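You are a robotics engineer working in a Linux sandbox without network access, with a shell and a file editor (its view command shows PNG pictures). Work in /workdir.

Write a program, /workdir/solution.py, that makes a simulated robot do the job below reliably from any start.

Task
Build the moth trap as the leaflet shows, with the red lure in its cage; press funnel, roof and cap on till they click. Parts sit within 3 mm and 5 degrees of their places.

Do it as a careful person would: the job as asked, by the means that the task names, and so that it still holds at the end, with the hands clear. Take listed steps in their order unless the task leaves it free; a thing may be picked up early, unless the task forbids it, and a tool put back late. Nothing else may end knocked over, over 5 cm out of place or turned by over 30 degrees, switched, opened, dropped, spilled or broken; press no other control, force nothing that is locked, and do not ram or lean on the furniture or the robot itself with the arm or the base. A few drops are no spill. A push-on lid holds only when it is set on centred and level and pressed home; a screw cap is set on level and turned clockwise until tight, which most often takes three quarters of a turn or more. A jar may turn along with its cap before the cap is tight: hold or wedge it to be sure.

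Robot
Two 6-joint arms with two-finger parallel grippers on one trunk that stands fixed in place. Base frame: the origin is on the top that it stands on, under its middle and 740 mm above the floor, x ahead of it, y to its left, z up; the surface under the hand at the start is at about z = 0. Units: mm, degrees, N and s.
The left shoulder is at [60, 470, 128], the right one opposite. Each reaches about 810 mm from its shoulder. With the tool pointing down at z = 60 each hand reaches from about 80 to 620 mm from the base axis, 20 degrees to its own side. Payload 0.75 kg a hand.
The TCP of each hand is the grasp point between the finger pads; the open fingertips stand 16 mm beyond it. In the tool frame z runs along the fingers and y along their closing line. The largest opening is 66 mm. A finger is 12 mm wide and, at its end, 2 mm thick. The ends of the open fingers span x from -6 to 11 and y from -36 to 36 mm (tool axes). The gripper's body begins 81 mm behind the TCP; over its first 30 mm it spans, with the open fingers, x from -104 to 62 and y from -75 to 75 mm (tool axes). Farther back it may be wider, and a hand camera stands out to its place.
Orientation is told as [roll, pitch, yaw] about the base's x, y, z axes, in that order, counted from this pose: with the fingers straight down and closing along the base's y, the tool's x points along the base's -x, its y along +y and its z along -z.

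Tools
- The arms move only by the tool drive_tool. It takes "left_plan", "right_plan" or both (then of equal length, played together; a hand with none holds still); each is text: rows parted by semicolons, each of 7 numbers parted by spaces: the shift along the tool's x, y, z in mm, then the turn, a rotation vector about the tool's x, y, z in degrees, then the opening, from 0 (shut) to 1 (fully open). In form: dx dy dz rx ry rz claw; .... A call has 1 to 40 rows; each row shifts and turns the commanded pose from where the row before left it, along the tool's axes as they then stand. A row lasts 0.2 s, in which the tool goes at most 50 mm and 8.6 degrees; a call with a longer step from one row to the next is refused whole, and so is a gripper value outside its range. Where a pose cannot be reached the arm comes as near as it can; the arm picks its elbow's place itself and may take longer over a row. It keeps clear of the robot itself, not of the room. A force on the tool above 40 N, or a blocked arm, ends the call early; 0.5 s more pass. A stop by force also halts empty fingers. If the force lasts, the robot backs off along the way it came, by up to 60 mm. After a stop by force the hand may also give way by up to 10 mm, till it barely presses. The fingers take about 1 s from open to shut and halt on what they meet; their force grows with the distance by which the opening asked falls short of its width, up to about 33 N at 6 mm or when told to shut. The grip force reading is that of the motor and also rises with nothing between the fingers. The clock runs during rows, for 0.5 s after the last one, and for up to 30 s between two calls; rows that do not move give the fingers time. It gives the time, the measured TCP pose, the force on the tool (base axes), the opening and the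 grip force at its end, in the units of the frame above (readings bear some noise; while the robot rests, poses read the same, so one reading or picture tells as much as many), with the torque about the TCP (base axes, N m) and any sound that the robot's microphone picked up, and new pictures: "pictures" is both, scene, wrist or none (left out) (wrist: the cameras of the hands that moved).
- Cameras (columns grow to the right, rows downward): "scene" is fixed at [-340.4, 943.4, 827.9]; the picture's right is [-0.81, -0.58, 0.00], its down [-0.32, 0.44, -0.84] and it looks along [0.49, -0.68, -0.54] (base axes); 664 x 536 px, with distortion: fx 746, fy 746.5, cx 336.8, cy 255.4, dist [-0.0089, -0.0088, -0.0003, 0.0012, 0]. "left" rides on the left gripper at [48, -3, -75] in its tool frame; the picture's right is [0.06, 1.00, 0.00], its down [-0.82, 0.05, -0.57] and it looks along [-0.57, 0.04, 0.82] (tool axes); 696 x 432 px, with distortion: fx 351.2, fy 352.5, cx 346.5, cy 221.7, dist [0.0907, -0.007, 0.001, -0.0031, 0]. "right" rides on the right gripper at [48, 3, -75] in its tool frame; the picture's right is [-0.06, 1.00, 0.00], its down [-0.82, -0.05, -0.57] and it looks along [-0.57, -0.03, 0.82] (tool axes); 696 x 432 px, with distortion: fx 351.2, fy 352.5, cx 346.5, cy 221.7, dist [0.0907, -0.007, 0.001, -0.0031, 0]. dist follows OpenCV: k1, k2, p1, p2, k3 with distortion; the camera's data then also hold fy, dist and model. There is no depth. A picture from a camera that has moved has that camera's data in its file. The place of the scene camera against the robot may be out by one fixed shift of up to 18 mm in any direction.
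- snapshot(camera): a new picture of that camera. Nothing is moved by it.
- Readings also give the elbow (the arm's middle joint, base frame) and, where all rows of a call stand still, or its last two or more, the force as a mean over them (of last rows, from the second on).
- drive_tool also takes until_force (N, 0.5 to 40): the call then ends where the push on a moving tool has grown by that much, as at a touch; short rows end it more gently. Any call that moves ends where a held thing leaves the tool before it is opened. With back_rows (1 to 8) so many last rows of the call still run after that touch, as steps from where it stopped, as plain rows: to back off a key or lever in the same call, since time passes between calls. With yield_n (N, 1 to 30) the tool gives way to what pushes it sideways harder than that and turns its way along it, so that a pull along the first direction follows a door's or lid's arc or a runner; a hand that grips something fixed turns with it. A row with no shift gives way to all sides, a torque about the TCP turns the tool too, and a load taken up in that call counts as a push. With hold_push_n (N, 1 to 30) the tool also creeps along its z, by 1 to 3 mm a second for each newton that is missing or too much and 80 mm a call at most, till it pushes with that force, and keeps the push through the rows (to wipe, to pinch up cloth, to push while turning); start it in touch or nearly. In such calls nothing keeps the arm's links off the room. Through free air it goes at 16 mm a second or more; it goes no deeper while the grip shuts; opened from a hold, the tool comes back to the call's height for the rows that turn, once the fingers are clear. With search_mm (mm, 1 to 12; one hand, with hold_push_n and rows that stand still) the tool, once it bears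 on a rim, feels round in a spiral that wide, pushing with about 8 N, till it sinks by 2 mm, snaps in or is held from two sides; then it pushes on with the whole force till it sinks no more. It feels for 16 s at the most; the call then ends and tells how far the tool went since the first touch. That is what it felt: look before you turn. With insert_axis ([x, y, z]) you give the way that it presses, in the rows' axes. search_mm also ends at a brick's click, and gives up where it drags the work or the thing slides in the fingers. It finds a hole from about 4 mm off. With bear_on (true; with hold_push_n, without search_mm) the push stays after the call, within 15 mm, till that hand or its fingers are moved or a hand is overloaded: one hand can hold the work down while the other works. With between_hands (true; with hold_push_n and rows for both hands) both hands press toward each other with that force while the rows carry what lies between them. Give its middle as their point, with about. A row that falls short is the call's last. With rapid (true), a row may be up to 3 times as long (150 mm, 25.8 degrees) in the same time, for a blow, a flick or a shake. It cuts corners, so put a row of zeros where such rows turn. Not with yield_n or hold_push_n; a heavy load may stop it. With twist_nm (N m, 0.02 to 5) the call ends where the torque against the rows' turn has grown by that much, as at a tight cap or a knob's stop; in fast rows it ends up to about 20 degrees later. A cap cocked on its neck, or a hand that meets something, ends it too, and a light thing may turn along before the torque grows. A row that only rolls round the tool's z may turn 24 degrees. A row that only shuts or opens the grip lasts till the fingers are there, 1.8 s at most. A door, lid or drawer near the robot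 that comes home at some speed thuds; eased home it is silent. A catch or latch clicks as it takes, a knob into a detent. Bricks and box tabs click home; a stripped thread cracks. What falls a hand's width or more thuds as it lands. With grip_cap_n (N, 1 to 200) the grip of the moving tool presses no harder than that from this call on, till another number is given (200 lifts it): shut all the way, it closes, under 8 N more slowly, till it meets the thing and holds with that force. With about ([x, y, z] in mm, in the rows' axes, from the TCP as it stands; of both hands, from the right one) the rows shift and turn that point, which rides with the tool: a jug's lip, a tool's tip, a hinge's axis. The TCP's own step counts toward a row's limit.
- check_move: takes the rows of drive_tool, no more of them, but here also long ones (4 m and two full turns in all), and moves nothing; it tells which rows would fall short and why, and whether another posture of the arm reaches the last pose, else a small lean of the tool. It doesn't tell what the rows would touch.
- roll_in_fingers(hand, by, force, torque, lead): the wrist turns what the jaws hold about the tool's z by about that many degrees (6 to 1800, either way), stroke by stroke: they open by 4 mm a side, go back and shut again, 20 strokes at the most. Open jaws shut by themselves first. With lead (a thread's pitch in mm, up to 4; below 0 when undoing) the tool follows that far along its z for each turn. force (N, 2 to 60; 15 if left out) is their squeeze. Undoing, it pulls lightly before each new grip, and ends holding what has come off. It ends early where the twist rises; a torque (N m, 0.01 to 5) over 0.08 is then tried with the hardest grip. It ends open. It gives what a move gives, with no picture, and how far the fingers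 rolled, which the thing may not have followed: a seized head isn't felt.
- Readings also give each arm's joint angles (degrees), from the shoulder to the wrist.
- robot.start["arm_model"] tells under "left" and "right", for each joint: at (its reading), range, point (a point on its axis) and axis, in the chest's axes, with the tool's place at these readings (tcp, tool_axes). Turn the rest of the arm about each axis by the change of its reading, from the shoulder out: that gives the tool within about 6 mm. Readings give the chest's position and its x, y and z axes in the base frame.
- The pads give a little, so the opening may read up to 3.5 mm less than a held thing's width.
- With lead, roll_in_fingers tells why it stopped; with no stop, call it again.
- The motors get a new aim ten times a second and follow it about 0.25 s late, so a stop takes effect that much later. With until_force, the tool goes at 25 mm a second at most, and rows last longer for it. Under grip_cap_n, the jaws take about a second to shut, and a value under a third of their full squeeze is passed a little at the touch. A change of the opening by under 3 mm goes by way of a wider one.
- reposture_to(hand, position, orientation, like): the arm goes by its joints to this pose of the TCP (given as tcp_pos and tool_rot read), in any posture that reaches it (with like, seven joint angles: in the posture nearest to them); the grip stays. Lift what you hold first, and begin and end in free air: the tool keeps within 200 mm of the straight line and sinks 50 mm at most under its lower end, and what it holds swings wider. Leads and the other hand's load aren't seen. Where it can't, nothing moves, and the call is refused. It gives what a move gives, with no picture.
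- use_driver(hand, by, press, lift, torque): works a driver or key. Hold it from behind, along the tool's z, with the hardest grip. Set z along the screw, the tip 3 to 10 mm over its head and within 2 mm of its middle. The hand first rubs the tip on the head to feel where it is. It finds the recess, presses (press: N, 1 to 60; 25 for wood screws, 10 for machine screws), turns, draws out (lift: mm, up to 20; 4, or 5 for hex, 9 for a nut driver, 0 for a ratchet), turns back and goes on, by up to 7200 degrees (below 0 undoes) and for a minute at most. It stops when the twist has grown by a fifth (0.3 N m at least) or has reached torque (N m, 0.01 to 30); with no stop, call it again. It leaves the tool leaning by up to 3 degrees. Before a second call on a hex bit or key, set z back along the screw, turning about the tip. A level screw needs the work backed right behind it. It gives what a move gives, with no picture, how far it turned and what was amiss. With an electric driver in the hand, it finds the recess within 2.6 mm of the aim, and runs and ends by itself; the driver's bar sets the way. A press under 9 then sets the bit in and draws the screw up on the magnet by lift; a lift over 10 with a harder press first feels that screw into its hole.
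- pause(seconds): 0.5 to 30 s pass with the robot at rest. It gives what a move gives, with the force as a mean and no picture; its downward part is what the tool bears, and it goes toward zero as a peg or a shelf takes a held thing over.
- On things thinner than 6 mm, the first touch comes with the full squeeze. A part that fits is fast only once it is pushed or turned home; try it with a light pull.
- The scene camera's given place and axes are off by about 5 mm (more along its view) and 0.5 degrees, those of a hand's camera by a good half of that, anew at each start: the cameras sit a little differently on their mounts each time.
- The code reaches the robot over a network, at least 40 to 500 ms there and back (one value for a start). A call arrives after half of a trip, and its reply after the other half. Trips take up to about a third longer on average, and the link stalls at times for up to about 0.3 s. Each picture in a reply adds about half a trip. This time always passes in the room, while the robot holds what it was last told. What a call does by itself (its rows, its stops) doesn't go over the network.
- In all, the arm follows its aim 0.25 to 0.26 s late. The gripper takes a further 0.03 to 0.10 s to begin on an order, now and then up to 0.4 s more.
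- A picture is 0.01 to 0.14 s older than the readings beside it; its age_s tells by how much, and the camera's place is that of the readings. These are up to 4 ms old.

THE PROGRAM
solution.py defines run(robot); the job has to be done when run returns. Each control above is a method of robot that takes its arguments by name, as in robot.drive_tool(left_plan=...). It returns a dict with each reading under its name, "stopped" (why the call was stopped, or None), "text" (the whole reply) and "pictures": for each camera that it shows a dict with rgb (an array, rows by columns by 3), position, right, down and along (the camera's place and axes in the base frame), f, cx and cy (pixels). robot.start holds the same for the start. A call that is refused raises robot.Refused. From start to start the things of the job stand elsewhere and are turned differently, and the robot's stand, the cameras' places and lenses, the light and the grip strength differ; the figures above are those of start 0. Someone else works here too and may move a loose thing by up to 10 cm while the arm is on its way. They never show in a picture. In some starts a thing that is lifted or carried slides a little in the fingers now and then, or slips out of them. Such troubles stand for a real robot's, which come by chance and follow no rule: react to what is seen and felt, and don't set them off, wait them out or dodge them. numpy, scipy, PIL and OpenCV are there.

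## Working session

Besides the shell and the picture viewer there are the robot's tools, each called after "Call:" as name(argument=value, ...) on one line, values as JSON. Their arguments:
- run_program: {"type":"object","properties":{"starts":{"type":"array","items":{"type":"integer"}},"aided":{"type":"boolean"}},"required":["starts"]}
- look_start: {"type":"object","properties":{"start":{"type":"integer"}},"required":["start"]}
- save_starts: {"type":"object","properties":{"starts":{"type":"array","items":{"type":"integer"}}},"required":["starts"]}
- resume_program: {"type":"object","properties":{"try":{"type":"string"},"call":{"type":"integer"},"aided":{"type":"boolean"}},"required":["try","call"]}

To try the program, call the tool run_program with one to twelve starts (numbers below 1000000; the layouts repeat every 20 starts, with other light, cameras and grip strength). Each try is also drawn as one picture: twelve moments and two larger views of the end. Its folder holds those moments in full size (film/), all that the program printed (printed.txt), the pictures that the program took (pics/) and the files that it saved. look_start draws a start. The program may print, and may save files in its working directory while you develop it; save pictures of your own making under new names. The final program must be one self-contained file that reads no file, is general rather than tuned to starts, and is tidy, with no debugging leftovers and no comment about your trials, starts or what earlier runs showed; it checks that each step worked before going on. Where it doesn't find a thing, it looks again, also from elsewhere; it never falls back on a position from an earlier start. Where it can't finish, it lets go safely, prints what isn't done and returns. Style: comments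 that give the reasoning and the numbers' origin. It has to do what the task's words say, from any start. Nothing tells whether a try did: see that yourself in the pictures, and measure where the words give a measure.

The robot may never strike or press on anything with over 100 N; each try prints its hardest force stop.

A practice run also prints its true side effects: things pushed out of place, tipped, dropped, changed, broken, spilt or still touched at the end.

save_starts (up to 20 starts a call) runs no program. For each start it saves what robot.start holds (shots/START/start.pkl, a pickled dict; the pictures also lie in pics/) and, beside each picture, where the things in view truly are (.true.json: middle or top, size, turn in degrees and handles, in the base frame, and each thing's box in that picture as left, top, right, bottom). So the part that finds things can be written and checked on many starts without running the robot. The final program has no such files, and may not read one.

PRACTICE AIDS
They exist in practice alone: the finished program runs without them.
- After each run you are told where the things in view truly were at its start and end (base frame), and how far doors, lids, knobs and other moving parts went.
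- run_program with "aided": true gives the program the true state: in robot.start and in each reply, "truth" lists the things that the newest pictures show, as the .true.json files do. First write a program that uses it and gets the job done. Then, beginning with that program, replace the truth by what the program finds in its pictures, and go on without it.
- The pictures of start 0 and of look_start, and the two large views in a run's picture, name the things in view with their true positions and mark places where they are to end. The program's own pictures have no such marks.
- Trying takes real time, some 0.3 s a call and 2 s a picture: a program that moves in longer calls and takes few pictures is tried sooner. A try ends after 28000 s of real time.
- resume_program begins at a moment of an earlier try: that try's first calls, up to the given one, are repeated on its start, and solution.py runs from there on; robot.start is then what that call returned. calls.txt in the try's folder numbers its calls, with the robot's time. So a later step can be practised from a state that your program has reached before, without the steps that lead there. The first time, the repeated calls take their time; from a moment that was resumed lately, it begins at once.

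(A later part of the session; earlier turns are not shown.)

```bash
cd /workdir && ls && ls dev dev/src && cat dev/build.sh && cat dev/src/a_base.py
```

```text
dev
pics
runs
shots
solution.py
start0
dev:
__pycache__
ba.py
ba4.pkl
build.sh
crop.py
fing.py
geo.py
lib0.py
mont.py
sheet.py
sol.py
src
t1.py
t2.py
t3.py
t4.py
t5.py
t6.py
v
viz.py

dev/src:
a_base.py
b_view.py
c_world.py
#!/bin/sh
cd /workdir; cat dev/src/*.py > dev/sol.py
import cv2
import numpy as np

SIDES = ("left", "right")
X_AXIS, Y_AXIS, UP = np.eye(3)


# ----------------------------------------------------------------------------
# Poses: 4 x 4 matrices, in mm; angles in degrees
# ----------------------------------------------------------------------------

def rot(vector):
    return cv2.Rodrigues(np.radians(np.asarray(vector, float)))[0]


def rotvec(matrix):
    return np.degrees(cv2.Rodrigues(np.ascontiguousarray(matrix))[0].ravel())


def pose(position=(0, 0, 0), turn=np.eye(3)):
    result = np.eye(4)
    result[:3, :3], result[:3, 3] = turn, position
    return result


def inv(frame):
    return pose(-frame[:3, :3].T @ frame[:3, 3], frame[:3, :3].T)


def apply(frame, points):
    return np.asarray(points, float) @ frame[:3, :3].T + frame[:3, 3]


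def nudged(frame, step):
    """The frame shifted by step[:3] and turned by step[3:] about its own origin (outer axes)."""
    return pose(frame[:3, 3] + step[:3], rot(step[3:]) @ frame[:3, :3])


def between(start, end):
    """The step for which nudged(start, step) is end."""
    return np.r_[end[:3, 3] - start[:3, 3], rotvec(end[:3, :3] @ start[:3, :3].T)]


def raised(frame, height):
    return pose(frame[:3, 3] + height * UP, frame[:3, :3])


def norm(vector):
    return float(np.linalg.norm(vector))


def wrap(angle, period=360):
    return (angle + period / 2) % period - period / 2


def bearing(vector):
    return float(np.degrees(np.arctan2(vector[1], vector[0])))


def outward(angle):
    return rot(angle * UP)[:, 0]


def tilt(frame):
    return float(np.degrees(np.arccos(np.clip(frame[2, 2], -1, 1))))


def ring(radius, height, count, phase=0.0):
    angle = np.radians(phase) + np.arange(count) * 2 * np.pi / count
    return np.c_[radius * np.cos(angle), radius * np.sin(angle), np.full(count, float(height))]


def grid(*axes):
    return np.stack(np.meshgrid(*axes, indexing="ij"), -1).reshape(-1, len(axes)).astype(float)


# ----------------------------------------------------------------------------
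# The parts. All are turned shapes; the figures are measured from close
# pictures, with z = 0 at the foot of the upright part.
# ----------------------------------------------------------------------------

TABLE, WHITE, YELLOW, GREEN, RED, BLACK, OTHER = range(7)


class Solid:
    """An outline of (radius, z, sharp) corners, spun about an upright axis.

    It runs outward along the underside, up the outside and back over the top.
    Corners marked sharp show as crisp circles in a picture.
    """

    def __init__(self, colour, outline, at=(0, 0, 0)):
        self.colour, self.at = colour, np.array(at, float)
        self.r, self.z, self.sharp = np.array(outline, float).T
        dr, self.dz = np.diff(self.r), np.diff(self.z)
        # The light comes from above: faces that look up are bright, those in a hole are dark.
        self.shade = (-dr - 0.3 * (self.dz < 0) * abs(self.dz)) / np.hypot(dr, self.dz)
        self.dz = np.where(self.dz == 0, 1e-3, self.dz)
        self.slope = dr / self.dz

    def hit(self, eye, rays):
        """Where along each ray the solid is first met, and the shade of that face."""
        eye = eye - self.at
        a0, a1 = self.r[:-1] + self.slope * (eye[2] - self.z[:-1]), self.slope * rays[:, 2:]
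        a = (rays[:, :2] ** 2).sum(1)[:, None] - a1 ** 2
        b = (rays[:, :2] @ eye[:2])[:, None] - a0 * a1
        with np.errstate(all="ignore"):
            root = np.sqrt(b * b - a * (eye[:2] @ eye[:2] - a0 ** 2))
            t = np.stack([(-b - root) / a, (-b + root) / a])
            along = (eye[2] + t * rays[:, 2:] - self.z[:-1]) / self.dz
            t = np.where((along >= 0) & (along <= 1) & (t > 0), t, np.inf).min(0)
        return t.min(1), self.shade[t.argmin(1)]

    def edges(self, eye, spacing):
        """Points and tangents of the sharp circles and of the side contours seen from eye."""
        points, tangents = [], []
        for r, z in zip(self.r[self.sharp > 0], self.z[self.sharp > 0]):
            unit = ring(1, 0, int(np.clip(2 * np.pi * r / spacing, 12, 160)))
            points.append(r * unit + z * UP)
            tangents.append(np.cross(UP, unit))
        eye = eye - self.at
        for r, z, dz, slope in zip(self.r, self.z, self.dz, self.slope):
            cosine = (r + slope * (eye[2] - z)) / max(norm(eye[:2]), 1e-6)
            if dz > 4 and abs(cosine) < 0.97:
                rise = np.linspace(0, dz, int(np.clip(dz / spacing, 2, 30)) + 2)[1:-1, None]
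                for sign in (-1, 1):
                    unit = outward(bearing(eye) + sign * np.degrees(np.arccos(cosine)))
                    points.append((r + slope * rise) * unit + (z + rise) * UP)
                    tangents.append(np.tile(slope * unit + UP, (len(rise), 1)))
        return np.vstack(points) + self.at, np.vstack(tangents)


class Shape:
    def __init__(self, *solids):
        self.solids, self.colour = solids, solids[0].colour
        self.radius = solids[0].r.max()
        self.height = max(solid.z.max() for solid in solids)
        self.middle = self.height / 2 * UP
        self.hull = np.vstack([ring(r, z, 12) + solid.at for solid in solids
                               for r, z in zip(solid.r, solid.z) if r > 0])


POST_CIRCLE = 57.0
POSTS = ring(POST_CIRCLE, 0, 4, 45)
SHAPES = {
    "pot": Shape(Solid(WHITE, [(0, 0, 0), (52, 0, 1), (63.5, 93, 0), (65, 93, 1), (65, 105, 1),
                               (61, 105, 1), (49, 3, 0), (0, 3, 0)])),
    "funnel": Shape(Solid(YELLOW, [(16, 0, 0), (58, 0, 0), (58, 6, 0), (65, 6, 1), (65, 34.5, 1),
                                   (51, 34.5, 1), (16, 0.5, 1), (16, 0, 0)]),
                    *[Solid(YELLOW, [(6, 34.5, 0), (6, 78, 1), (3, 78, 0), (3, 84.5, 0),
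                                     (2, 86.3, 1), (0, 87, 0)], at) for at in POSTS]),
    "roof": Shape(Solid(GREEN, [(12.3, 0, 0), (78, 0, 1), (78, 12, 1), (19, 18, 1), (19, 32, 1),
                                (16, 32, 0), (16, 40, 1), (12.3, 40, 1), (12.3, 0, 0)]),
                  *[Solid(YELLOW, [(4.9, 15.2, 1), (0, 15.3, 0)], at) for at in POSTS]),
    "cap": Shape(Solid(WHITE, [(0, 0, 0), (20.7, 0, 1), (20.7, 26, 1), (0, 26, 0)])),
    "cage": Shape(Solid(BLACK, [(0, 0, 0), (11, 0, 1), (11, 40, 0), (15.5, 40, 1), (15.5, 42, 1),
                                (11.3, 42, 0), (11.3, 53, 1), (9.2, 53, 1), (9.2, 2, 0), (0, 2, 0)])),
    "lure": Shape(Solid(RED, [(0, 0, 0), (6.3, 0, 1), (6.3, 21.5, 1), (0, 21.5, 0)])),
}


# ----------------------------------------------------------------------------
# The robot. Link lengths and joint ranges are those of robot.start["arm_model"].
# ----------------------------------------------------------------------------

SHOULDER = {"left": np.array([60, 470, 128.0]), "right": np.array([60, -470, 128.0])}
SENSE = {"left": -1, "right": 1}            # the arms' turning joints count in mirrored senses
UPPER_ARM, FOREARM, HAND = np.array([60, 0, 300.0]), 300.0, 200.0
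JOINT_RANGE = np.array([[-175, -104, 2, -175, -105, -175], [175, 70, 178, 175, 126, 175]])
FINGERS_DOWN = np.diag([-1.0, 1, -1])
OPENING = 66.0
TIP = np.array([2.5, 0, 16.0])              # middle of the fingertips, tool frame


def tool_pose(position, heading, lean=0.0):
    """Fingers closing level, leaning from straight down toward the heading; the camera is behind."""
    return pose(position, rot(heading * UP) @ rot(-lean * Y_AXIS) @ FINGERS_DOWN)


def forward(side, joints, stretch=(0, 0)):
    """Elbow, wrist and tool pose at these joint angles."""
    sense = SENSE[side]
    turn = rot(sense * joints[0] * UP) @ rot(joints[1] * Y_AXIS)
    elbow = SHOULDER[side] + turn @ (UPPER_ARM + stretch[0] * UP)
    turn = turn @ rot(joints[2] * Y_AXIS)
    wrist = elbow + (FOREARM + stretch[1]) * turn[:, 2]
    turn = turn @ rot(sense * joints[3] * UP) @ rot(joints[4] * Y_AXIS) @ rot(sense * joints[5] * UP)
    return elbow, wrist, pose(wrist + HAND * turn[:, 2], turn)


def inverse(side, tool):
    """Joint angles for a tool pose (elbow up, wrist bent down), or None beyond the reach."""
    reach = tool[:3, 3] - HAND * tool[:3, 2] - SHOULDER[side]
    upper, span = norm(UPPER_ARM), norm(reach)
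    if not 100 < span < upper + FOREARM:
        return None
    waist = bearing(reach)
    kink = np.degrees(np.arctan2(UPPER_ARM[0], UPPER_ARM[2]))
    bend = np.degrees(np.arccos((span ** 2 - upper ** 2 - FOREARM ** 2) / (2 * upper * FOREARM)))
    lift = np.degrees(np.arccos((span ** 2 + upper ** 2 - FOREARM ** 2) / (2 * upper * span)))
    shoulder = np.degrees(np.arctan2(norm(reach[:2]), reach[2])) - lift - kink
    rest = (rot(waist * UP) @ rot((shoulder + bend + kink) * Y_AXIS)).T @ tool[:3, :3]
    return np.array([SENSE[side] * waist, shoulder, bend + kink, SENSE[side] * bearing(rest[:, 2]),
                     tilt(rest), SENSE[side] * bearing([-rest[2, 0], rest[2, 1]])])


def rod(start, end, radius):
    """A row of balls (x, y, z, radius) that fills a capsule."""
    count = int(norm(np.subtract(end, start)) / radius) + 2
    return np.c_[np.linspace(start, end, count), np.full(count, float(radius))]


def moved(frame, balls):
    return np.c_[apply(frame, balls[:, :3]), balls[:, 3]]


# The gripper's body is the box given for it, and the wrist behind that.
GRIPPER_BODY = np.vstack([
    np.c_[grid(np.linspace(-89, 47, 7), np.linspace(-60, 60, 6), [-96, -125]), np.full(84, 16.0)],
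    rod([0, 0, -140], [0, 0, -200], 45)])
# The mast between the arms leans back from its foot; each arm stands on a wide plate.
MAST = np.vstack([rod([0, 0, 10], [0, 0, 50], 55), rod([0, 0, 70], [-130, 0, 560], 28)])
ARM_FEET = {side: np.vstack([np.c_[ring(75, 0, 12) + at * [1, 1, 0], np.full(12, 32.0)],
                             rod(at * [1, 1, 0.2], at, 65)]) for side, at in SHOULDER.items()}


def finger_balls(gap):
    """Both fingers, tool frame. Each is a wedge, 2 mm thick and 11 mm wide at its tip."""
    balls = []
    for back in (2, 7, 14, 24, 37, 53, 72):
        half_thick, half_wide = min(1 + 0.19 * back, 13), 5.5 + 0.3 * back
        for x in np.linspace(-1, 1, 3) * (half_wide - half_thick):
            balls += [(TIP[0] + x, sign * (gap / 2 + half_thick), TIP[2] - back, 1.2 * half_thick)
                      for sign in (-1, 1)]
    return np.array(balls)


def arm_balls(side, joints, tool, gap):
    elbow, wrist, _ = forward(side, joints)
    return np.vstack([moved(tool, finger_balls(gap)), moved(tool, GRIPPER_BODY),
                      rod(wrist, elbow, 38), rod(elbow, SHOULDER[side], 42)])


# The leaflet is a sheet 420 mm wide that leans back from its front edge to a height of 265 mm.
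LEAFLET_HALF_WIDTH, LEAFLET_TOP = 210.0, np.array([185, 0, 265.0])
```

```bash
cd /workdir && cat dev/src/b_view.py
```

```text
# ----------------------------------------------------------------------------
# One picture
# ----------------------------------------------------------------------------

# Corners of one finger (tool frame; y counts outward from the half gap), for masking it.
FINGER_HULL = np.array([(-1.7, -0.2, 16), (6, -0.2, 16), (7.9, 2.6, 16), (13.8, 13.7, -12),
                        (20, 25, -42), (31, 28, -58), (31, 3, -58), (-11.9, 2.6, -12),
                        (-29, 6, -60), (-29, 28, -60), (20, 28, -68), (20, 3, -68)])
# The three straight edges that outline a fingertip, each running with the finger on one side.
FINGER_LINES = np.array([[(-2.5, 0, 13.8), (-11.86, 2.61, -12)],
                         [(13.78, 13.71, -12), (8.35, 3.5, 13.8)],
                         [(4.5, -0.18, 16), (-0.2, -0.19, 16)]])


class View:
    """A picture with its lens, its pixels sorted by colour and what hides the parts in it."""

    def __init__(self, camera, picture):
        self.camera = camera
        self.given = pose(picture["position"], rot(rotvec(
            np.c_[picture["right"], picture["down"], picture["along"]])))
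        self.focal = np.array([picture["f"], picture.get("fy", picture["f"])])
        self.centre = np.array([picture["cx"], picture["cy"]])
        self.dist = np.array(picture.get("dist", np.zeros(5)), float)
        self.image = cv2.GaussianBlur(picture["rgb"].astype(np.float32), (0, 0), 0.7)
        self.size = np.array(self.image.shape[1::-1])
        self.pose = self.given
        self.colours = None
        self.clutter = np.full(self.image.shape[:2], np.inf, np.float32)    # depth of the robot

    def lens(self, points):
        """Pixels of points in the camera's frame; those beside or behind it land far outside."""
        ahead = points[..., 2] > 0.6 * np.hypot(points[..., 0], points[..., 1])
        x, y = np.moveaxis(points[..., :2] / np.where(ahead, points[..., 2], 1e9)[..., None], -1, 0)
        k1, k2, p1, p2, k3 = self.dist
        r2 = x * x + y * y
        gain = 1 + r2 * (k1 + r2 * (k2 + r2 * k3))
        bent = np.stack([x * gain + 2 * p1 * x * y + p2 * (r2 + 2 * x * x),
                         y * gain + 2 * p2 * x * y + p1 * (r2 + 2 * y * y)], -1)
        return np.where(ahead[..., None], bent * self.focal + self.centre, -9999.0)

    def project(self, points):
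        return self.lens(apply(inv(self.pose), points))

    def depth(self, points):
        return (points - self.pose[:3, 3]) @ self.pose[:3, 2]

    def rays(self, pixels):
        """Directions in the base frame, scaled to a depth of one."""
        flat = (np.reshape(pixels, (-1, 1, 2)) - self.centre) / self.focal
        flat = cv2.undistortPoints(flat, np.eye(3), self.dist)[:, 0]
        return np.c_[flat, np.ones(len(flat))] @ self.pose[:3, :3].T

    def on_level(self, pixels, height):
        rays = self.rays(pixels)
        return self.pose[:3, 3] + rays * (height - self.pose[2, 3]) / np.minimum(rays[:, 2:], -1e-3)

    def lookup(self, image, pixels, outside):
        index = np.rint(pixels).astype(int)
        inside = ((index >= 1) & (index < self.size - 1)).all(-1)
        index = np.clip(index, 0, self.size - 1)
        return np.where(inside, image[index[..., 1], index[..., 0]], outside)

    def sort_colours(self, tone):
        """Sorts the pixels by colour and returns the table's tone, which serves as a grey card.

        The scales are logarithms of colour ratios, which shadows leave alone. On the first the
        table lies 0.4 above white, and the limit is set half way. Where little of the table
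        shows, the tone from this camera's last picture stands in.
        """
        red, green, blue = np.moveaxis(np.log(self.image + 4), -1, 0)
        scales = np.stack([blue - red, green - (red + blue) / 2, np.log(self.image.mean(2) + 4)], -1)
        spots = self.project(grid(np.arange(-40, 640, 8), np.arange(-560, 560, 8), [0]))
        spots = spots[self.lookup(self.clutter, spots, 0) == np.inf].astype(int)
        spots = scales[spots[:, 1], spots[:, 0]]
        spots = spots[(spots[:, 0] > 0.2) & (abs(spots[:, 1]) < 0.15) & (spots[:, 2] > 4.1)]
        if len(spots) > 150:
            tone = np.median(spots, 0)
        bluish, greenish, light = np.moveaxis(scales - tone, -1, 0)
        reddish = red - green + tone[0] / 2 + tone[1] - 0.2
        colours = np.full(bluish.shape, OTHER, np.uint8)
        colours[(bluish > -0.2) & (abs(greenish) < 0.2)] = TABLE
        colours[(bluish <= -0.2) & (bluish > -0.7) & (abs(greenish) < 0.12) & (light > -0.4)] = WHITE
        colours[(bluish > -0.75) & (abs(greenish) < 0.2)
                & ((light < -1.05) | (light < -0.5) & (bluish < -0.1))] = BLACK
        colours[(greenish > 0.2) & (bluish > -0.6)] = GREEN
        colours[(bluish < -0.9) & (reddish > -0.05)] = YELLOW
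        colours[(bluish < -0.75) & (reddish > 0.5)] = RED
        self.colours = colours
        return tone

    def hide_balls(self, balls):
        depth, pixels = self.depth(balls[:, :3]), self.project(balls[:, :3])
        for i in np.argsort(-depth):
            if pixels[i, 0] > -9000 and depth[i] > balls[i, 3] + 10:
                # Toward the picture's edge a ball is drawn out; the margin covers that.
                size = balls[i, 3] * norm(balls[i, :3] - self.pose[:3, 3]) / depth[i] ** 2
                cv2.circle(self.clutter, tuple(int(v) for v in pixels[i]),
                           int(self.focal[0] * size) + 3, float(depth[i]), -1)

    def hide_fingers(self, mount, gap):
        for sign in (-1, 1):
            corners = apply(inv(mount), (FINGER_HULL + gap / 2 * Y_AXIS) * [1, sign, 1])
            flat = corners[:, :2] / np.maximum(corners[:, 2:], 1)
            outline = cv2.convexHull((flat * self.focal + self.centre).astype(np.int32))
            cv2.fillConvexPoly(self.clutter, outline, 1.0)
            cv2.polylines(self.clutter, [outline], True, 1.0, 11)

    def across(self, pixels, normals, reach):
        """Offsets, in half pixels, along the normals; the pixels there; the colour's slope there."""
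        offsets = np.arange(-reach - 1, reach + 1.01, 0.5)
        spots = (pixels[:, None] + offsets[:, None] * normals[:, None]).astype(np.float32)
        values = cv2.remap(self.image, spots[..., 0], spots[..., 1], cv2.INTER_CUBIC)
        return offsets[1:-1], spots[:, 1:-1], values[:, 2:] - values[:, :-2]


def peaks(strength, offsets, allowed=True):
    """For each row the offset of its best peak, between the samples, and whether it has one."""
    left, mid, right = strength[:, :-2], strength[:, 1:-1], strength[:, 2:]
    fine = offsets[1:-1] + 0.25 * (left - right) / np.minimum(left - 2 * mid + right, -1e-6)
    # Grain makes slopes of 1 to 2 grey levels a pixel. Of two edges the nearer is preferred.
    score = (mid * ((mid >= left) & (mid >= right) & (mid > 3)
                    & np.broadcast_to(allowed, strength.shape)[:, 1:-1])
             * np.exp(-(offsets[1:-1] / offsets[-1]) ** 2))
    best = np.arange(len(score)), score.argmax(1)
    return fine[best], score[best] > 0


def normals_at(to_pixels, points, tangents):
    pixels = to_pixels(points)
    along = to_pixels(points + 0.05 * tangents) - pixels
    along /= np.linalg.norm(along, axis=1)[:, None] + 1e-12
    return pixels, along[:, ::-1] * [1, -1]


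def slopes(function, count, step=0.02):
    """The Jacobian of function at zero."""
    base = function(np.zeros(count))
    return np.stack([(function(step * unit) - base) / step for unit in np.eye(count)], -1)


def fit_mount(view, mount, gap):
    """The camera's place on its hand, from the outline of the open fingers; None if unclear."""
    points = np.vstack([np.linspace(*line, count) for line, count in zip(FINGER_LINES, (14, 14, 5))])
    tangents = np.repeat(FINGER_LINES[:, 1] - FINGER_LINES[:, 0], (14, 14, 5), 0) / 20
    points = np.vstack([(points + gap / 2 * Y_AXIS) * [1, sign, 1] for sign in (1, -1)])
    tangents = np.vstack([tangents * [sign, 1, sign] for sign in (1, -1)])
    step, stiffness = np.zeros(6), np.diag(1 / MOUNT_SPREAD ** 2)
    for reach in (26, 20, 14, 9, 5, 3, 2):
        def to_pixels(points, extra=np.zeros(6)):
            return view.lens(apply(inv(nudged(mount, step + extra)), points))
        pixels, normals = normals_at(to_pixels, points, tangents)
        offsets, _, slope = view.across(pixels, normals, reach)
        miss, found = peaks(-slope.mean(2), offsets)
        jacobian = slopes(lambda extra: (to_pixels(points, extra) * normals).sum(1), 6)
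        weighted = jacobian.T * found / (1 + (4 * miss / reach) ** 2) / 0.5 ** 2
        step += np.linalg.solve(weighted @ jacobian + stiffness, weighted @ miss - stiffness @ step)
    return step if (found & (abs(miss) < 0.5)).mean() > 0.8 else None


def trace(view, pixels, places):
    """What the parts, standing at these places, show at the pixels: depth, name, colour, shade."""
    rays = view.rays(pixels)
    depth, shade = np.full(len(rays), np.inf), np.zeros(len(rays))
    names, colours = np.full(len(rays), "", "U8"), np.full(len(rays), TABLE)
    for name, place in places.items():
        shape, eye = SHAPES[name], apply(inv(place), view.pose[:3, 3])
        local = rays @ place[:3, :3]
        miss = np.linalg.norm(np.cross(shape.middle - eye, local), axis=1) / np.linalg.norm(local, axis=1)
        near = np.flatnonzero(miss < np.hypot(shape.radius, shape.height / 2))
        for solid in shape.solids if len(near) else ():
            t, face = solid.hit(eye, local[near])
            first = t < depth[near]
            index = near[first]
            depth[index], shade[index] = t[first], face[first]
            names[index], colours[index] = name, solid.colour
    return depth, names, colours, shade


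class Match:
    """How well a part at a place agrees with the colours in a picture.

    Inside its outline the pixels should have its colour, and in a band around it they should not.
    """

    def __init__(self, view, name, place, others):
        self.view, self.colour = view, SHAPES[name].colour
        self.depth = view.depth(apply(place, SHAPES[name].middle))
        hull = view.project(apply(place, SHAPES[name].hull))
        hull = hull[hull[:, 0] > -9000]
        self.pixels, self.inside, self.area = np.zeros((0, 2)), np.zeros(0, bool), 1
        if len(hull) < 6:
            return
        band = 0.08 * np.ptp(hull, axis=0).min() + 3
        low = np.maximum(hull.min(0) - band, -0.1 * view.size)
        high = np.minimum(hull.max(0) + band, 1.1 * view.size)
        if (high - low).min() < 6:
            return
        pixels = grid(*np.linspace(low, high, 30).T)
        own = trace(view, pixels, {name: place})[0]
        depth, _, colours, _ = trace(view, pixels, others)
        self.area = max(np.isfinite(own).sum(), 1)
        useful = np.where(np.isfinite(own), own < depth, colours != self.colour)
        self.pixels, self.inside = pixels[useful], np.isfinite(own)[useful]

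    def evidence(self, shifts):
        """The pixels' colours under each shift; -1 where the robot may hide or mimic the part."""
        pixels = self.pixels + np.asarray(shifts, float)[..., None, :]
        clutter = self.view.lookup(self.view.clutter, pixels, 0)
        hidden = clutter < (np.inf if self.colour in (BLACK, WHITE) else self.depth + 30)
        return np.where(hidden, -1, self.view.lookup(self.view.colours, pixels, 0).astype(int))

    def best_shift(self, reach):
        shift = np.zeros(2)
        while True:
            shifts = shift + reach * grid(*[np.linspace(-1, 1, 9)] * 2)
            seen = self.evidence(shifts)
            own = (seen == self.colour) - 1.0 * ((seen != self.colour) & (seen >= 0) & (seen != OTHER))
            # Hidden pixels add nothing either way, so a shift is scored by the part's colour that
            # it covers less the other colours that it covers.
            score = own[:, self.inside].sum(1) - 1e-3 * np.linalg.norm(shifts, axis=1)
            shift, reach = shifts[score.argmax()], reach / 3
            if reach < 1.5:
                return shift

    def judge(self):
        """Shares: of the part that shows; of that in its colour; of the band in it; of the band on the table."""
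        seen = self.evidence([0, 0])
        inner, band = seen[self.inside & (seen >= 0)], seen[~self.inside & (seen >= 0)]
        if len(inner) < 12 or len(band) < 8:
            return 0.0, 0.0, 1.0, 0.0
        return (len(inner) / self.area, (inner == self.colour).sum() / max((inner != OTHER).sum(), 12),
                (band == self.colour).mean(), (band == TABLE).mean())


def slide_to_match(view, name, place, others, spread, reach):
    """Moves the part, in the ways its covariance allows, till it covers its colour best."""
    for _ in range(4):
        match = Match(view, name, place, others)
        if not match.inside.any():
            break
        shift = match.best_shift(reach)
        if norm(shift) < 1.5:
            break
        focus = apply(inv(place), view.pose[:3, 3] + match.depth * view.rays(
            match.pixels[match.inside].mean(0))[0])
        jacobian = slopes(lambda step: view.project(apply(nudged(place, step), focus)), 6)
        gain = spread @ jacobian.T @ np.linalg.inv(jacobian @ spread @ jacobian.T + np.eye(2))
        place, reach = nudged(place, gain @ shift), max(reach / 2, 4)
    return place


def visible_edges(view, name, place, others):
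    """The part's edges that should show: points, tangents, colours on either side, change of shade."""
    eye = apply(inv(place), view.pose[:3, 3])
    spacing = 3.5 * norm(eye - SHAPES[name].middle) / view.focal[0]
    sets = [solid.edges(eye, spacing) for solid in SHAPES[name].solids]
    points, tangents = (np.vstack(part) for part in zip(*sets))
    pixels, normals = normals_at(lambda p: view.project(apply(place, p)), points, tangents)
    depth = view.depth(apply(place, points))
    limit = np.inf if SHAPES[name].colour == BLACK else depth + 20
    keep = np.all([view.lookup(view.clutter, pixels + side * normals, 0) >= limit for side in (-3, 3)], 0)
    if keep.sum() < 10:
        return None
    points, tangents, pixels, normals, depth = (a[keep] for a in (points, tangents, pixels, normals, depth))
    offsets = np.array([-2, -0.3, 0.3, 2])[:, None, None]
    met, names, colours, shade = (a.reshape(4, -1) for a in trace(
        view, pixels + offsets * normals, {**others, name: place}))
    outline = colours[1] != colours[2]
    contrast = np.where(outline, 0, shade[2] - shade[1])
    keep = ((met[1:3].max(0) > depth - 1.5) & (met[1:3].min(0) > depth - 12) & (names[1:3] == name).any(0)
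            & (colours[0] == colours[1]) & (colours[2] == colours[3])
            & (outline | (abs(contrast) > 0.25) & (shade[0] == shade[1]) & (shade[2] == shade[3])))
    return points[keep], tangents[keep], colours[1:3, keep], contrast[keep]


def fit_edges(view, name, place, others, spread):
    """Fits the part to the edges in the picture, held only loosely by the covariance spread.

    Returns the fitted pose, rows and values with rows @ step = values + unit noise for a further
    step from that pose, and the share of the edges that were met; or None.
    """
    step = np.zeros(7)      # the pose, and how many pixels too fat the outline shows
    stiffness = np.zeros((7, 7))
    stiffness[:6, :6], stiffness[6, 6] = np.linalg.inv(spread), 1 / 0.15 ** 2
    own = SHAPES[name].colour
    for turn, reach in enumerate((7, 5, 4, 3, 2.5, 2, 2)):
        fitted = nudged(place, step[:6])
        if turn in (0, 3):
            edges = visible_edges(view, name, fitted, others)
            if edges is None or len(edges[0]) < 10:
                return None
            points, tangents, sides, contrast = edges
        pixels, normals = normals_at(lambda p: view.project(apply(fitted, p)), points, tangents)
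        offsets, spots, slope = view.across(pixels, normals, reach)
        before, after = (view.lookup(view.colours, spots + side * normals[:, None], OTHER) for side in (-2, 2))
        # An outline must have the part's colour on its own side only; an edge within the part
        # must grow lighter toward the face that looks up more.
        inward = (sides[1] == own) * 1.0 - (sides[0] == own)
        inner, outer = np.where(inward[:, None] > 0, (after, before), (before, after))
        allowed = np.where(inward[:, None] != 0, ((inner == own) | (inner == OTHER)) & (outer != own),
                           (inner != TABLE) & (outer != TABLE))
        strength = np.where(inward[:, None] != 0, np.linalg.norm(slope, axis=2) / np.sqrt(3),
                            slope.mean(2) * np.sign(contrast)[:, None])
        miss, found = peaks(strength, offsets, allowed)
        miss = miss + inward * step[6]
        jacobian = np.c_[slopes(lambda extra: (view.project(apply(nudged(fitted, extra), points))
                                               * normals).sum(1), 6), -inward]
        noise = np.where(inward != 0, 0.45, 0.8)
        weighted = jacobian.T * found / (1 + (4 * miss / reach) ** 2) / noise ** 2
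        information, pull = weighted @ jacobian, weighted @ miss
        step += np.linalg.solve(information + stiffness, pull - stiffness @ step)
    fat = information[:6, 6] / (information[6, 6] + stiffness[6, 6])
    pull = pull[:6] - fat * (pull[6] - stiffness[6, 6] * step[6])
    weights, axes = np.linalg.eigh(information[:6, :6] - np.outer(fat, information[6, :6]))
    root, axes = np.sqrt(weights[weights > 1e-3]), axes.T[weights > 1e-3]
    met = found & (abs(miss) < 1)
    if met.sum() < 10:
        return None
    return fitted, root[:, None] * axes, axes @ pull / root, met.mean()


def best_turn(view, name, place):
    """The place with the turn at which the funnel's posts or the roof's dots lie on yellow."""
    if name not in ("funnel", "roof"):
        return place, np.inf
    marks = np.vstack([POSTS + z * UP for z in (range(45, 86, 4) if name == "funnel" else [15])])
    body, scores = SHAPES[name].solids[0], []
    eye = apply(inv(place), view.pose[:3, 3])
    for turn in range(90):
        points = marks @ rot(turn * UP).T
        pixels = view.project(apply(place, points))
        telling = view.lookup(view.clutter, pixels, 0) > view.depth(apply(place, points))
        if name == "funnel":    # posts tell only where they stand out from the body
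            telling &= np.isinf(body.hit(eye, points - eye)[0])
        yellow = view.lookup(view.colours, pixels[telling], OTHER) == YELLOW
        scores.append(yellow.sum() - 0.5 * (~yellow).sum() * (name == "funnel"))
    smooth = sum(np.roll(scores, shift) * (4 - abs(shift)) for shift in range(-3, 4)) / 16
    return place @ pose(turn=rot(float(smooth.argmax()) * UP)), smooth.max() / (4 if name == "funnel" else 1)
```

```bash
cd /workdir && cat dev/src/c_world.py
```

```text
# ----------------------------------------------------------------------------
# What is where. One Kalman filter holds the errors of both arms, those of the
# cameras and the parts' poses, so that every picture also calibrates the arm.
# ----------------------------------------------------------------------------

MOUNT_SPREAD = np.array([2.8, 1.5, 2.8, 0.3, 0.3, 0.3])     # as told of the hand cameras
DRIFT_SPREAD = np.array([0.6, 0.6, 0.6, 0.08, 0.08, 0.08])  # what the arm's model leaves over
ARM_SPREAD = np.r_[0.8, 0.8, 1.2, 2, 2, 3,      # zero errors of the joints; 2 to 6 degrees in all
                   3, 3, 1.5, 0.4, 0.4,         # shift and tilt of the arm's foot
                   1, 1,                        # lengths of the two long links
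                   0.3, 0.3,                    # sag of shoulder and elbow, stretched out level
                   DRIFT_SPREAD, MOUNT_SPREAD]
DRIFT, MOUNT = slice(15, 21), slice(21, 27)
SCENE_SPREAD = np.array([12, 12, 12, 0.5, 0.5, 0.5])
ON_TABLE = np.array([1, 1, 0.002, 0.002, 0.002, 1])         # a standing part can only slide and turn


def spread_of(shift, lean, turn):
    return np.array([shift, shift, shift, lean, lean, turn], float)


class World:
    def __init__(self, start):
        self.slots, spreads = {}, []
        for name, spread in [("left", ARM_SPREAD), ("right", ARM_SPREAD), ("scene", SCENE_SPREAD),
                             *[(name, np.ones(6)) for name in SHAPES]]:
            self.slots[name] = len(spreads) + np.arange(len(spread))
            spreads.extend(spread)
        self.state, self.cov = np.zeros(len(spreads)), np.diag(np.square(spreads))
        self.parent, self.origin = {}, {}       # a part rides on a hand, a part or the table (None)
        self.joints, self.read, self.gap = {}, {}, {}
        self.note(start)
        self.given_mount = {side: inv(self.read[side]) @ View(side, start["pictures"][side]).given
                            for side in SIDES}
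        self.mount_known = set()
        self.tone = dict.fromkeys(start["pictures"], np.array([0.42, -0.02, 4.85]))
        self.leaflet = None

    def note(self, reply):
        """Takes over the readings of a reply."""
        for side in SIDES:
            if side + "_tcp_pos" not in reply:
                continue
            roll, pitch, yaw = reply[side + "_tool_rot"]
            read = pose(reply[side + "_tcp_pos"],
                        rot(yaw * UP) @ rot(pitch * Y_AXIS) @ rot(roll * X_AXIS) @ FINGERS_DOWN)
            # What the model leaves over changes with the posture, over some 200 mm or 50 degrees.
            way = norm(between(self.read.get(side, read), read) * [1, 1, 1, 4, 4, 4])
            keep, slot = np.exp(-(way + 3) / 200), self.slots[side][DRIFT]
            self.state[slot] *= keep
            self.cov[slot] *= keep
            self.cov[:, slot] *= keep
            self.cov[slot, slot] += (1 - keep ** 2) * DRIFT_SPREAD ** 2
            self.read[side], self.gap[side] = read, reply[side + "_finger_gap"]
            self.joints[side] = np.delete(reply[side + "_joint angles"], 2)     # the third is a dummy

    def true_tool(self, side, read, joints, state):
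        error = state[self.slots[side]]
        lever = np.sin(np.radians([joints[1] + 11, joints[1] + joints[2]]))
        bent = joints + error[:6] + np.r_[0, error[13] * lever.mean(), error[14] * lever[1], 0, 0, 0]
        foot = pose(SHOULDER[side])
        foot = nudged(foot, np.r_[error[6:11], 0]) @ inv(foot)
        # The joints read to 0.1 degrees only, so they give just the correction to the finer pose.
        tool = foot @ forward(side, bent, error[11:13])[2] @ inv(forward(side, joints)[2]) @ read
        return nudged(tool, error[DRIFT])

    def reading_for(self, side, tool):
        """What the arm must read for its tool to be truly there."""
        read = tool
        for _ in range(3):
            joints = inverse(side, read)
            joints = self.joints[side] if joints is None else joints
            read = read @ inv(self.true_tool(side, read, joints, self.state)) @ tool
        return read

    def place(self, name, state=None):
        """The true pose of a hand or a part."""
        state = self.state if state is None else state
        if name is None:
            return np.eye(4)
        if name in SIDES:
            return self.true_tool(name, self.read[name], self.joints[name], state)
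        return self.place(self.parent[name], state) @ self.relative(name, state)

    def relative(self, name, state=None):
        """The pose of a part on what carries it."""
        return nudged(self.origin[name], (self.state if state is None else state)[self.slots[name]])

    def mount(self, side, state):
        return nudged(self.given_mount[side], state[self.slots[side][MOUNT]])

    def camera(self, view, state):
        if view.camera == "scene":
            return nudged(view.given, state[self.slots["scene"]])
        return self.place(view.camera, state) @ self.mount(view.camera, state)

    def chain(self, name):
        """The part and all that carries it."""
        return [name] + (self.chain(self.parent[name]) if self.parent.get(name) else [])

    def places(self, without=None):
        return {name: self.place(name) for name in self.parent if name != without}

    def jacobian(self, function, names):
        """Of a function of the state that depends on these hands, cameras and parts only."""
        index = np.unique(np.concatenate([self.slots[name] for name in names]))
        result = slopes(lambda step: function(self.state + np.bincount(index, step, len(self.state))),
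                        len(index))
        full = np.zeros((len(result), len(self.state)))
        full[:, index] = result
        return full

    def put(self, name, parent, relative, spread):
        """Forgets what was known of a part and starts afresh."""
        slot = self.slots[name]
        self.parent[name], self.origin[name] = parent, relative
        self.state[slot] = self.cov[slot] = self.cov[:, slot] = 0
        self.cov[slot, slot] = np.square(spread)

    def loosen(self, name, spread):
        slot = self.slots[name]
        self.cov[slot, slot] += np.square(spread * (1 if self.parent[name] else ON_TABLE))

    def forget(self, name):
        for other in [other for other in self.parent if name in self.chain(other)]:
            del self.parent[other]

    def correct(self, jacobian, innovation, noise):
        gain = self.cov @ jacobian.T @ np.linalg.inv(jacobian @ self.cov @ jacobian.T + noise)
        self.state = self.state + gain @ innovation
        self.cov = self.cov - gain @ jacobian @ self.cov
        self.cov = (self.cov + self.cov.T) / 2

    def open_view(self, camera, picture):
        view = View(camera, picture)
        if camera in SIDES and camera not in self.mount_known and self.gap[camera] > 60:
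            step = fit_mount(view, self.given_mount[camera], self.gap[camera])
            if step is not None:
                slot = self.slots[camera][MOUNT]
                self.correct(np.eye(len(self.state))[slot], step - self.state[slot],
                             np.diag(spread_of(0.4, 0.2, 0.2) ** 2))
                self.mount_known.add(camera)
        view.pose = self.camera(view, self.state)
        view.hide_balls(np.vstack([MAST, *ARM_FEET.values(), *[
            arm_balls(side, self.joints[side], self.place(side), self.gap[side])
            for side in SIDES if side != camera]]))
        if camera in SIDES:
            view.hide_fingers(self.mount(camera, self.state), self.gap[camera])
        self.tone[camera] = view.sort_colours(self.tone[camera])
        return view

    def see(self, camera, picture):
        """Takes in a picture. Its verdicts tell which parts were seen, had moved or were gone."""
        view = self.open_view(camera, picture)
        view.verdicts = {}
        for name in SHAPES:     # the large ones first: they tell most about the camera's pose
            if name in self.parent:
                view.verdicts[name] = self.track(view, name)
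        for name in SHAPES:
            loose = self.parent.get(name) is None
            if loose and (name not in self.parent or view.verdicts.get(name) == "gone"):
                if self.search(view, name):
                    view.verdicts[name] = "moved"
        return view

    def track(self, view, name, turn_known=True):
        """Measures a part near where it is thought to be: "seen", "moved", "gone" or None."""
        shape, expected, others = SHAPES[name], self.place(name), self.places(name)
        if Match(view, name, expected, others).judge()[0] < 0.1:
            return None
        names = [view.camera] + self.chain(name)

        def apparent(state):    # a wrong camera pose looks like a displaced part
            return view.pose @ inv(self.camera(view, state)) @ self.place(name, state)

        jacobian = self.jacobian(lambda state: between(expected, apparent(state)), names)
        spread = jacobian @ self.cov @ jacobian.T
        # The fit must be free to show a part that was pushed or has slid in the fingers.
        slack = spread_of(4, 3, 3) if self.parent[name] else spread_of(15, 1, 3) * ON_TABLE
        spread = 4 * spread + np.diag(slack ** 2 + 0.3 ** 2)
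        scale = view.focal[0] / norm(apply(expected, shape.middle) - view.pose[:3, 3])
        reach = np.clip(scale * np.sqrt(np.linalg.eigvalsh(spread[:3, :3])[-1]), 5, 60)
        start = slide_to_match(view, name, expected, others, spread, reach)
        shown, agrees, spills, _ = Match(view, name, start, others).judge()
        if agrees < 0.6 or spills > 0.4:
            return "gone" if Match(view, name, expected, others).evidence([0, 0]).tolist().count(TABLE) > 0 and self.vacant(view, name, expected, others) else None
        fit = fit_edges(view, name, start, others, spread)
        if fit is None or fit[3] < 0.5:
            return None
        fitted, rows, values, _ = fit
        # However many edges there are, the model of the part and the lens are only so good.
        ray = (fitted[:3, 3] - view.pose[:3, 3]) / view.focal[0]
        floor = np.diag(spread_of(0.1 + 0.2 * norm(ray), 8 / shape.radius, 0.15) ** 2)
        floor[:3, :3] += np.outer(ray, ray)
        noise = np.eye(len(rows)) + rows @ floor @ rows.T
        innovation = values - rows @ between(fitted, expected)
        verdict = "seen"
        surprise = innovation @ np.linalg.solve(
            rows @ jacobian @ self.cov @ jacobian.T @ rows.T + noise, innovation)
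        view.notes = getattr(view, 'notes', []) + [(name, round(shown, 2), round(agrees, 2), round(spills, 2), round(fit[3], 2), round(surprise, 1))]  # DEV
        if surprise > 30:       # far beyond chance for six degrees of freedom
            if shown < 0.3 or fit[3] < 0.65:
                return None
            verdict = "moved"
            self.loosen(name if self.chain(name)[-1] in SIDES else self.chain(name)[-1],
                        spread_of(15, 8, 8))
        self.correct(rows @ jacobian, innovation, noise)
        view.pose = self.camera(view, self.state)
        return verdict

    def vacant(self, view, name, place, others):
        match = Match(view, name, place, others)
        shown, agrees, _, _ = match.judge()
        return shown > 0.4 and agrees < 0.35

    def search(self, view, name):
        """Looks for a part anywhere on the table: a patch of its colour, size and outline."""
        shape, others = SHAPES[name], self.places(name)
        patches = (view.colours == shape.colour) & (view.clutter == np.inf)
        _, _, stats, centres = cv2.connectedComponentsWithStats(patches.astype(np.uint8))
        best, best_score = None, 0
        spread = np.diag((spread_of(30, 1, 1) * ON_TABLE) ** 2)
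        for area, centre in zip(stats[1:, cv2.CC_STAT_AREA], centres[1:]):
            spot = view.on_level(centre, shape.height / 2)[0]
            scale = view.focal[0] / view.depth(spot)
            if not (-200 < spot[0] < 750 and abs(spot[1]) < 620
                    and 0.4 < area / scale ** 2 / shape.radius / max(shape.height, shape.radius) < 12):
                continue
            place = slide_to_match(view, name, pose(spot * [1, 1, 0]), others, spread, scale * shape.radius)
            shown, agrees, spills, table = Match(view, name, place, others).judge()
            score = agrees - spills + table
            if shown > 0.45 and agrees > 0.7 and spills < 0.25 and table > 0.55 and score > best_score:
                best, best_score = place, score
        if best is None:
            return False
        best, marks = best_turn(view, name, best)
        if marks < 1.2:
            return False
        before = dict(self.parent), dict(self.origin), self.state.copy(), self.cov.copy()
        self.put(name, None, best, spread_of(25, 1, 8) * ON_TABLE)
        if self.track(view, name) in ("seen", "moved"):
            return True
        self.parent, self.origin, self.state, self.cov = before
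        return False
```

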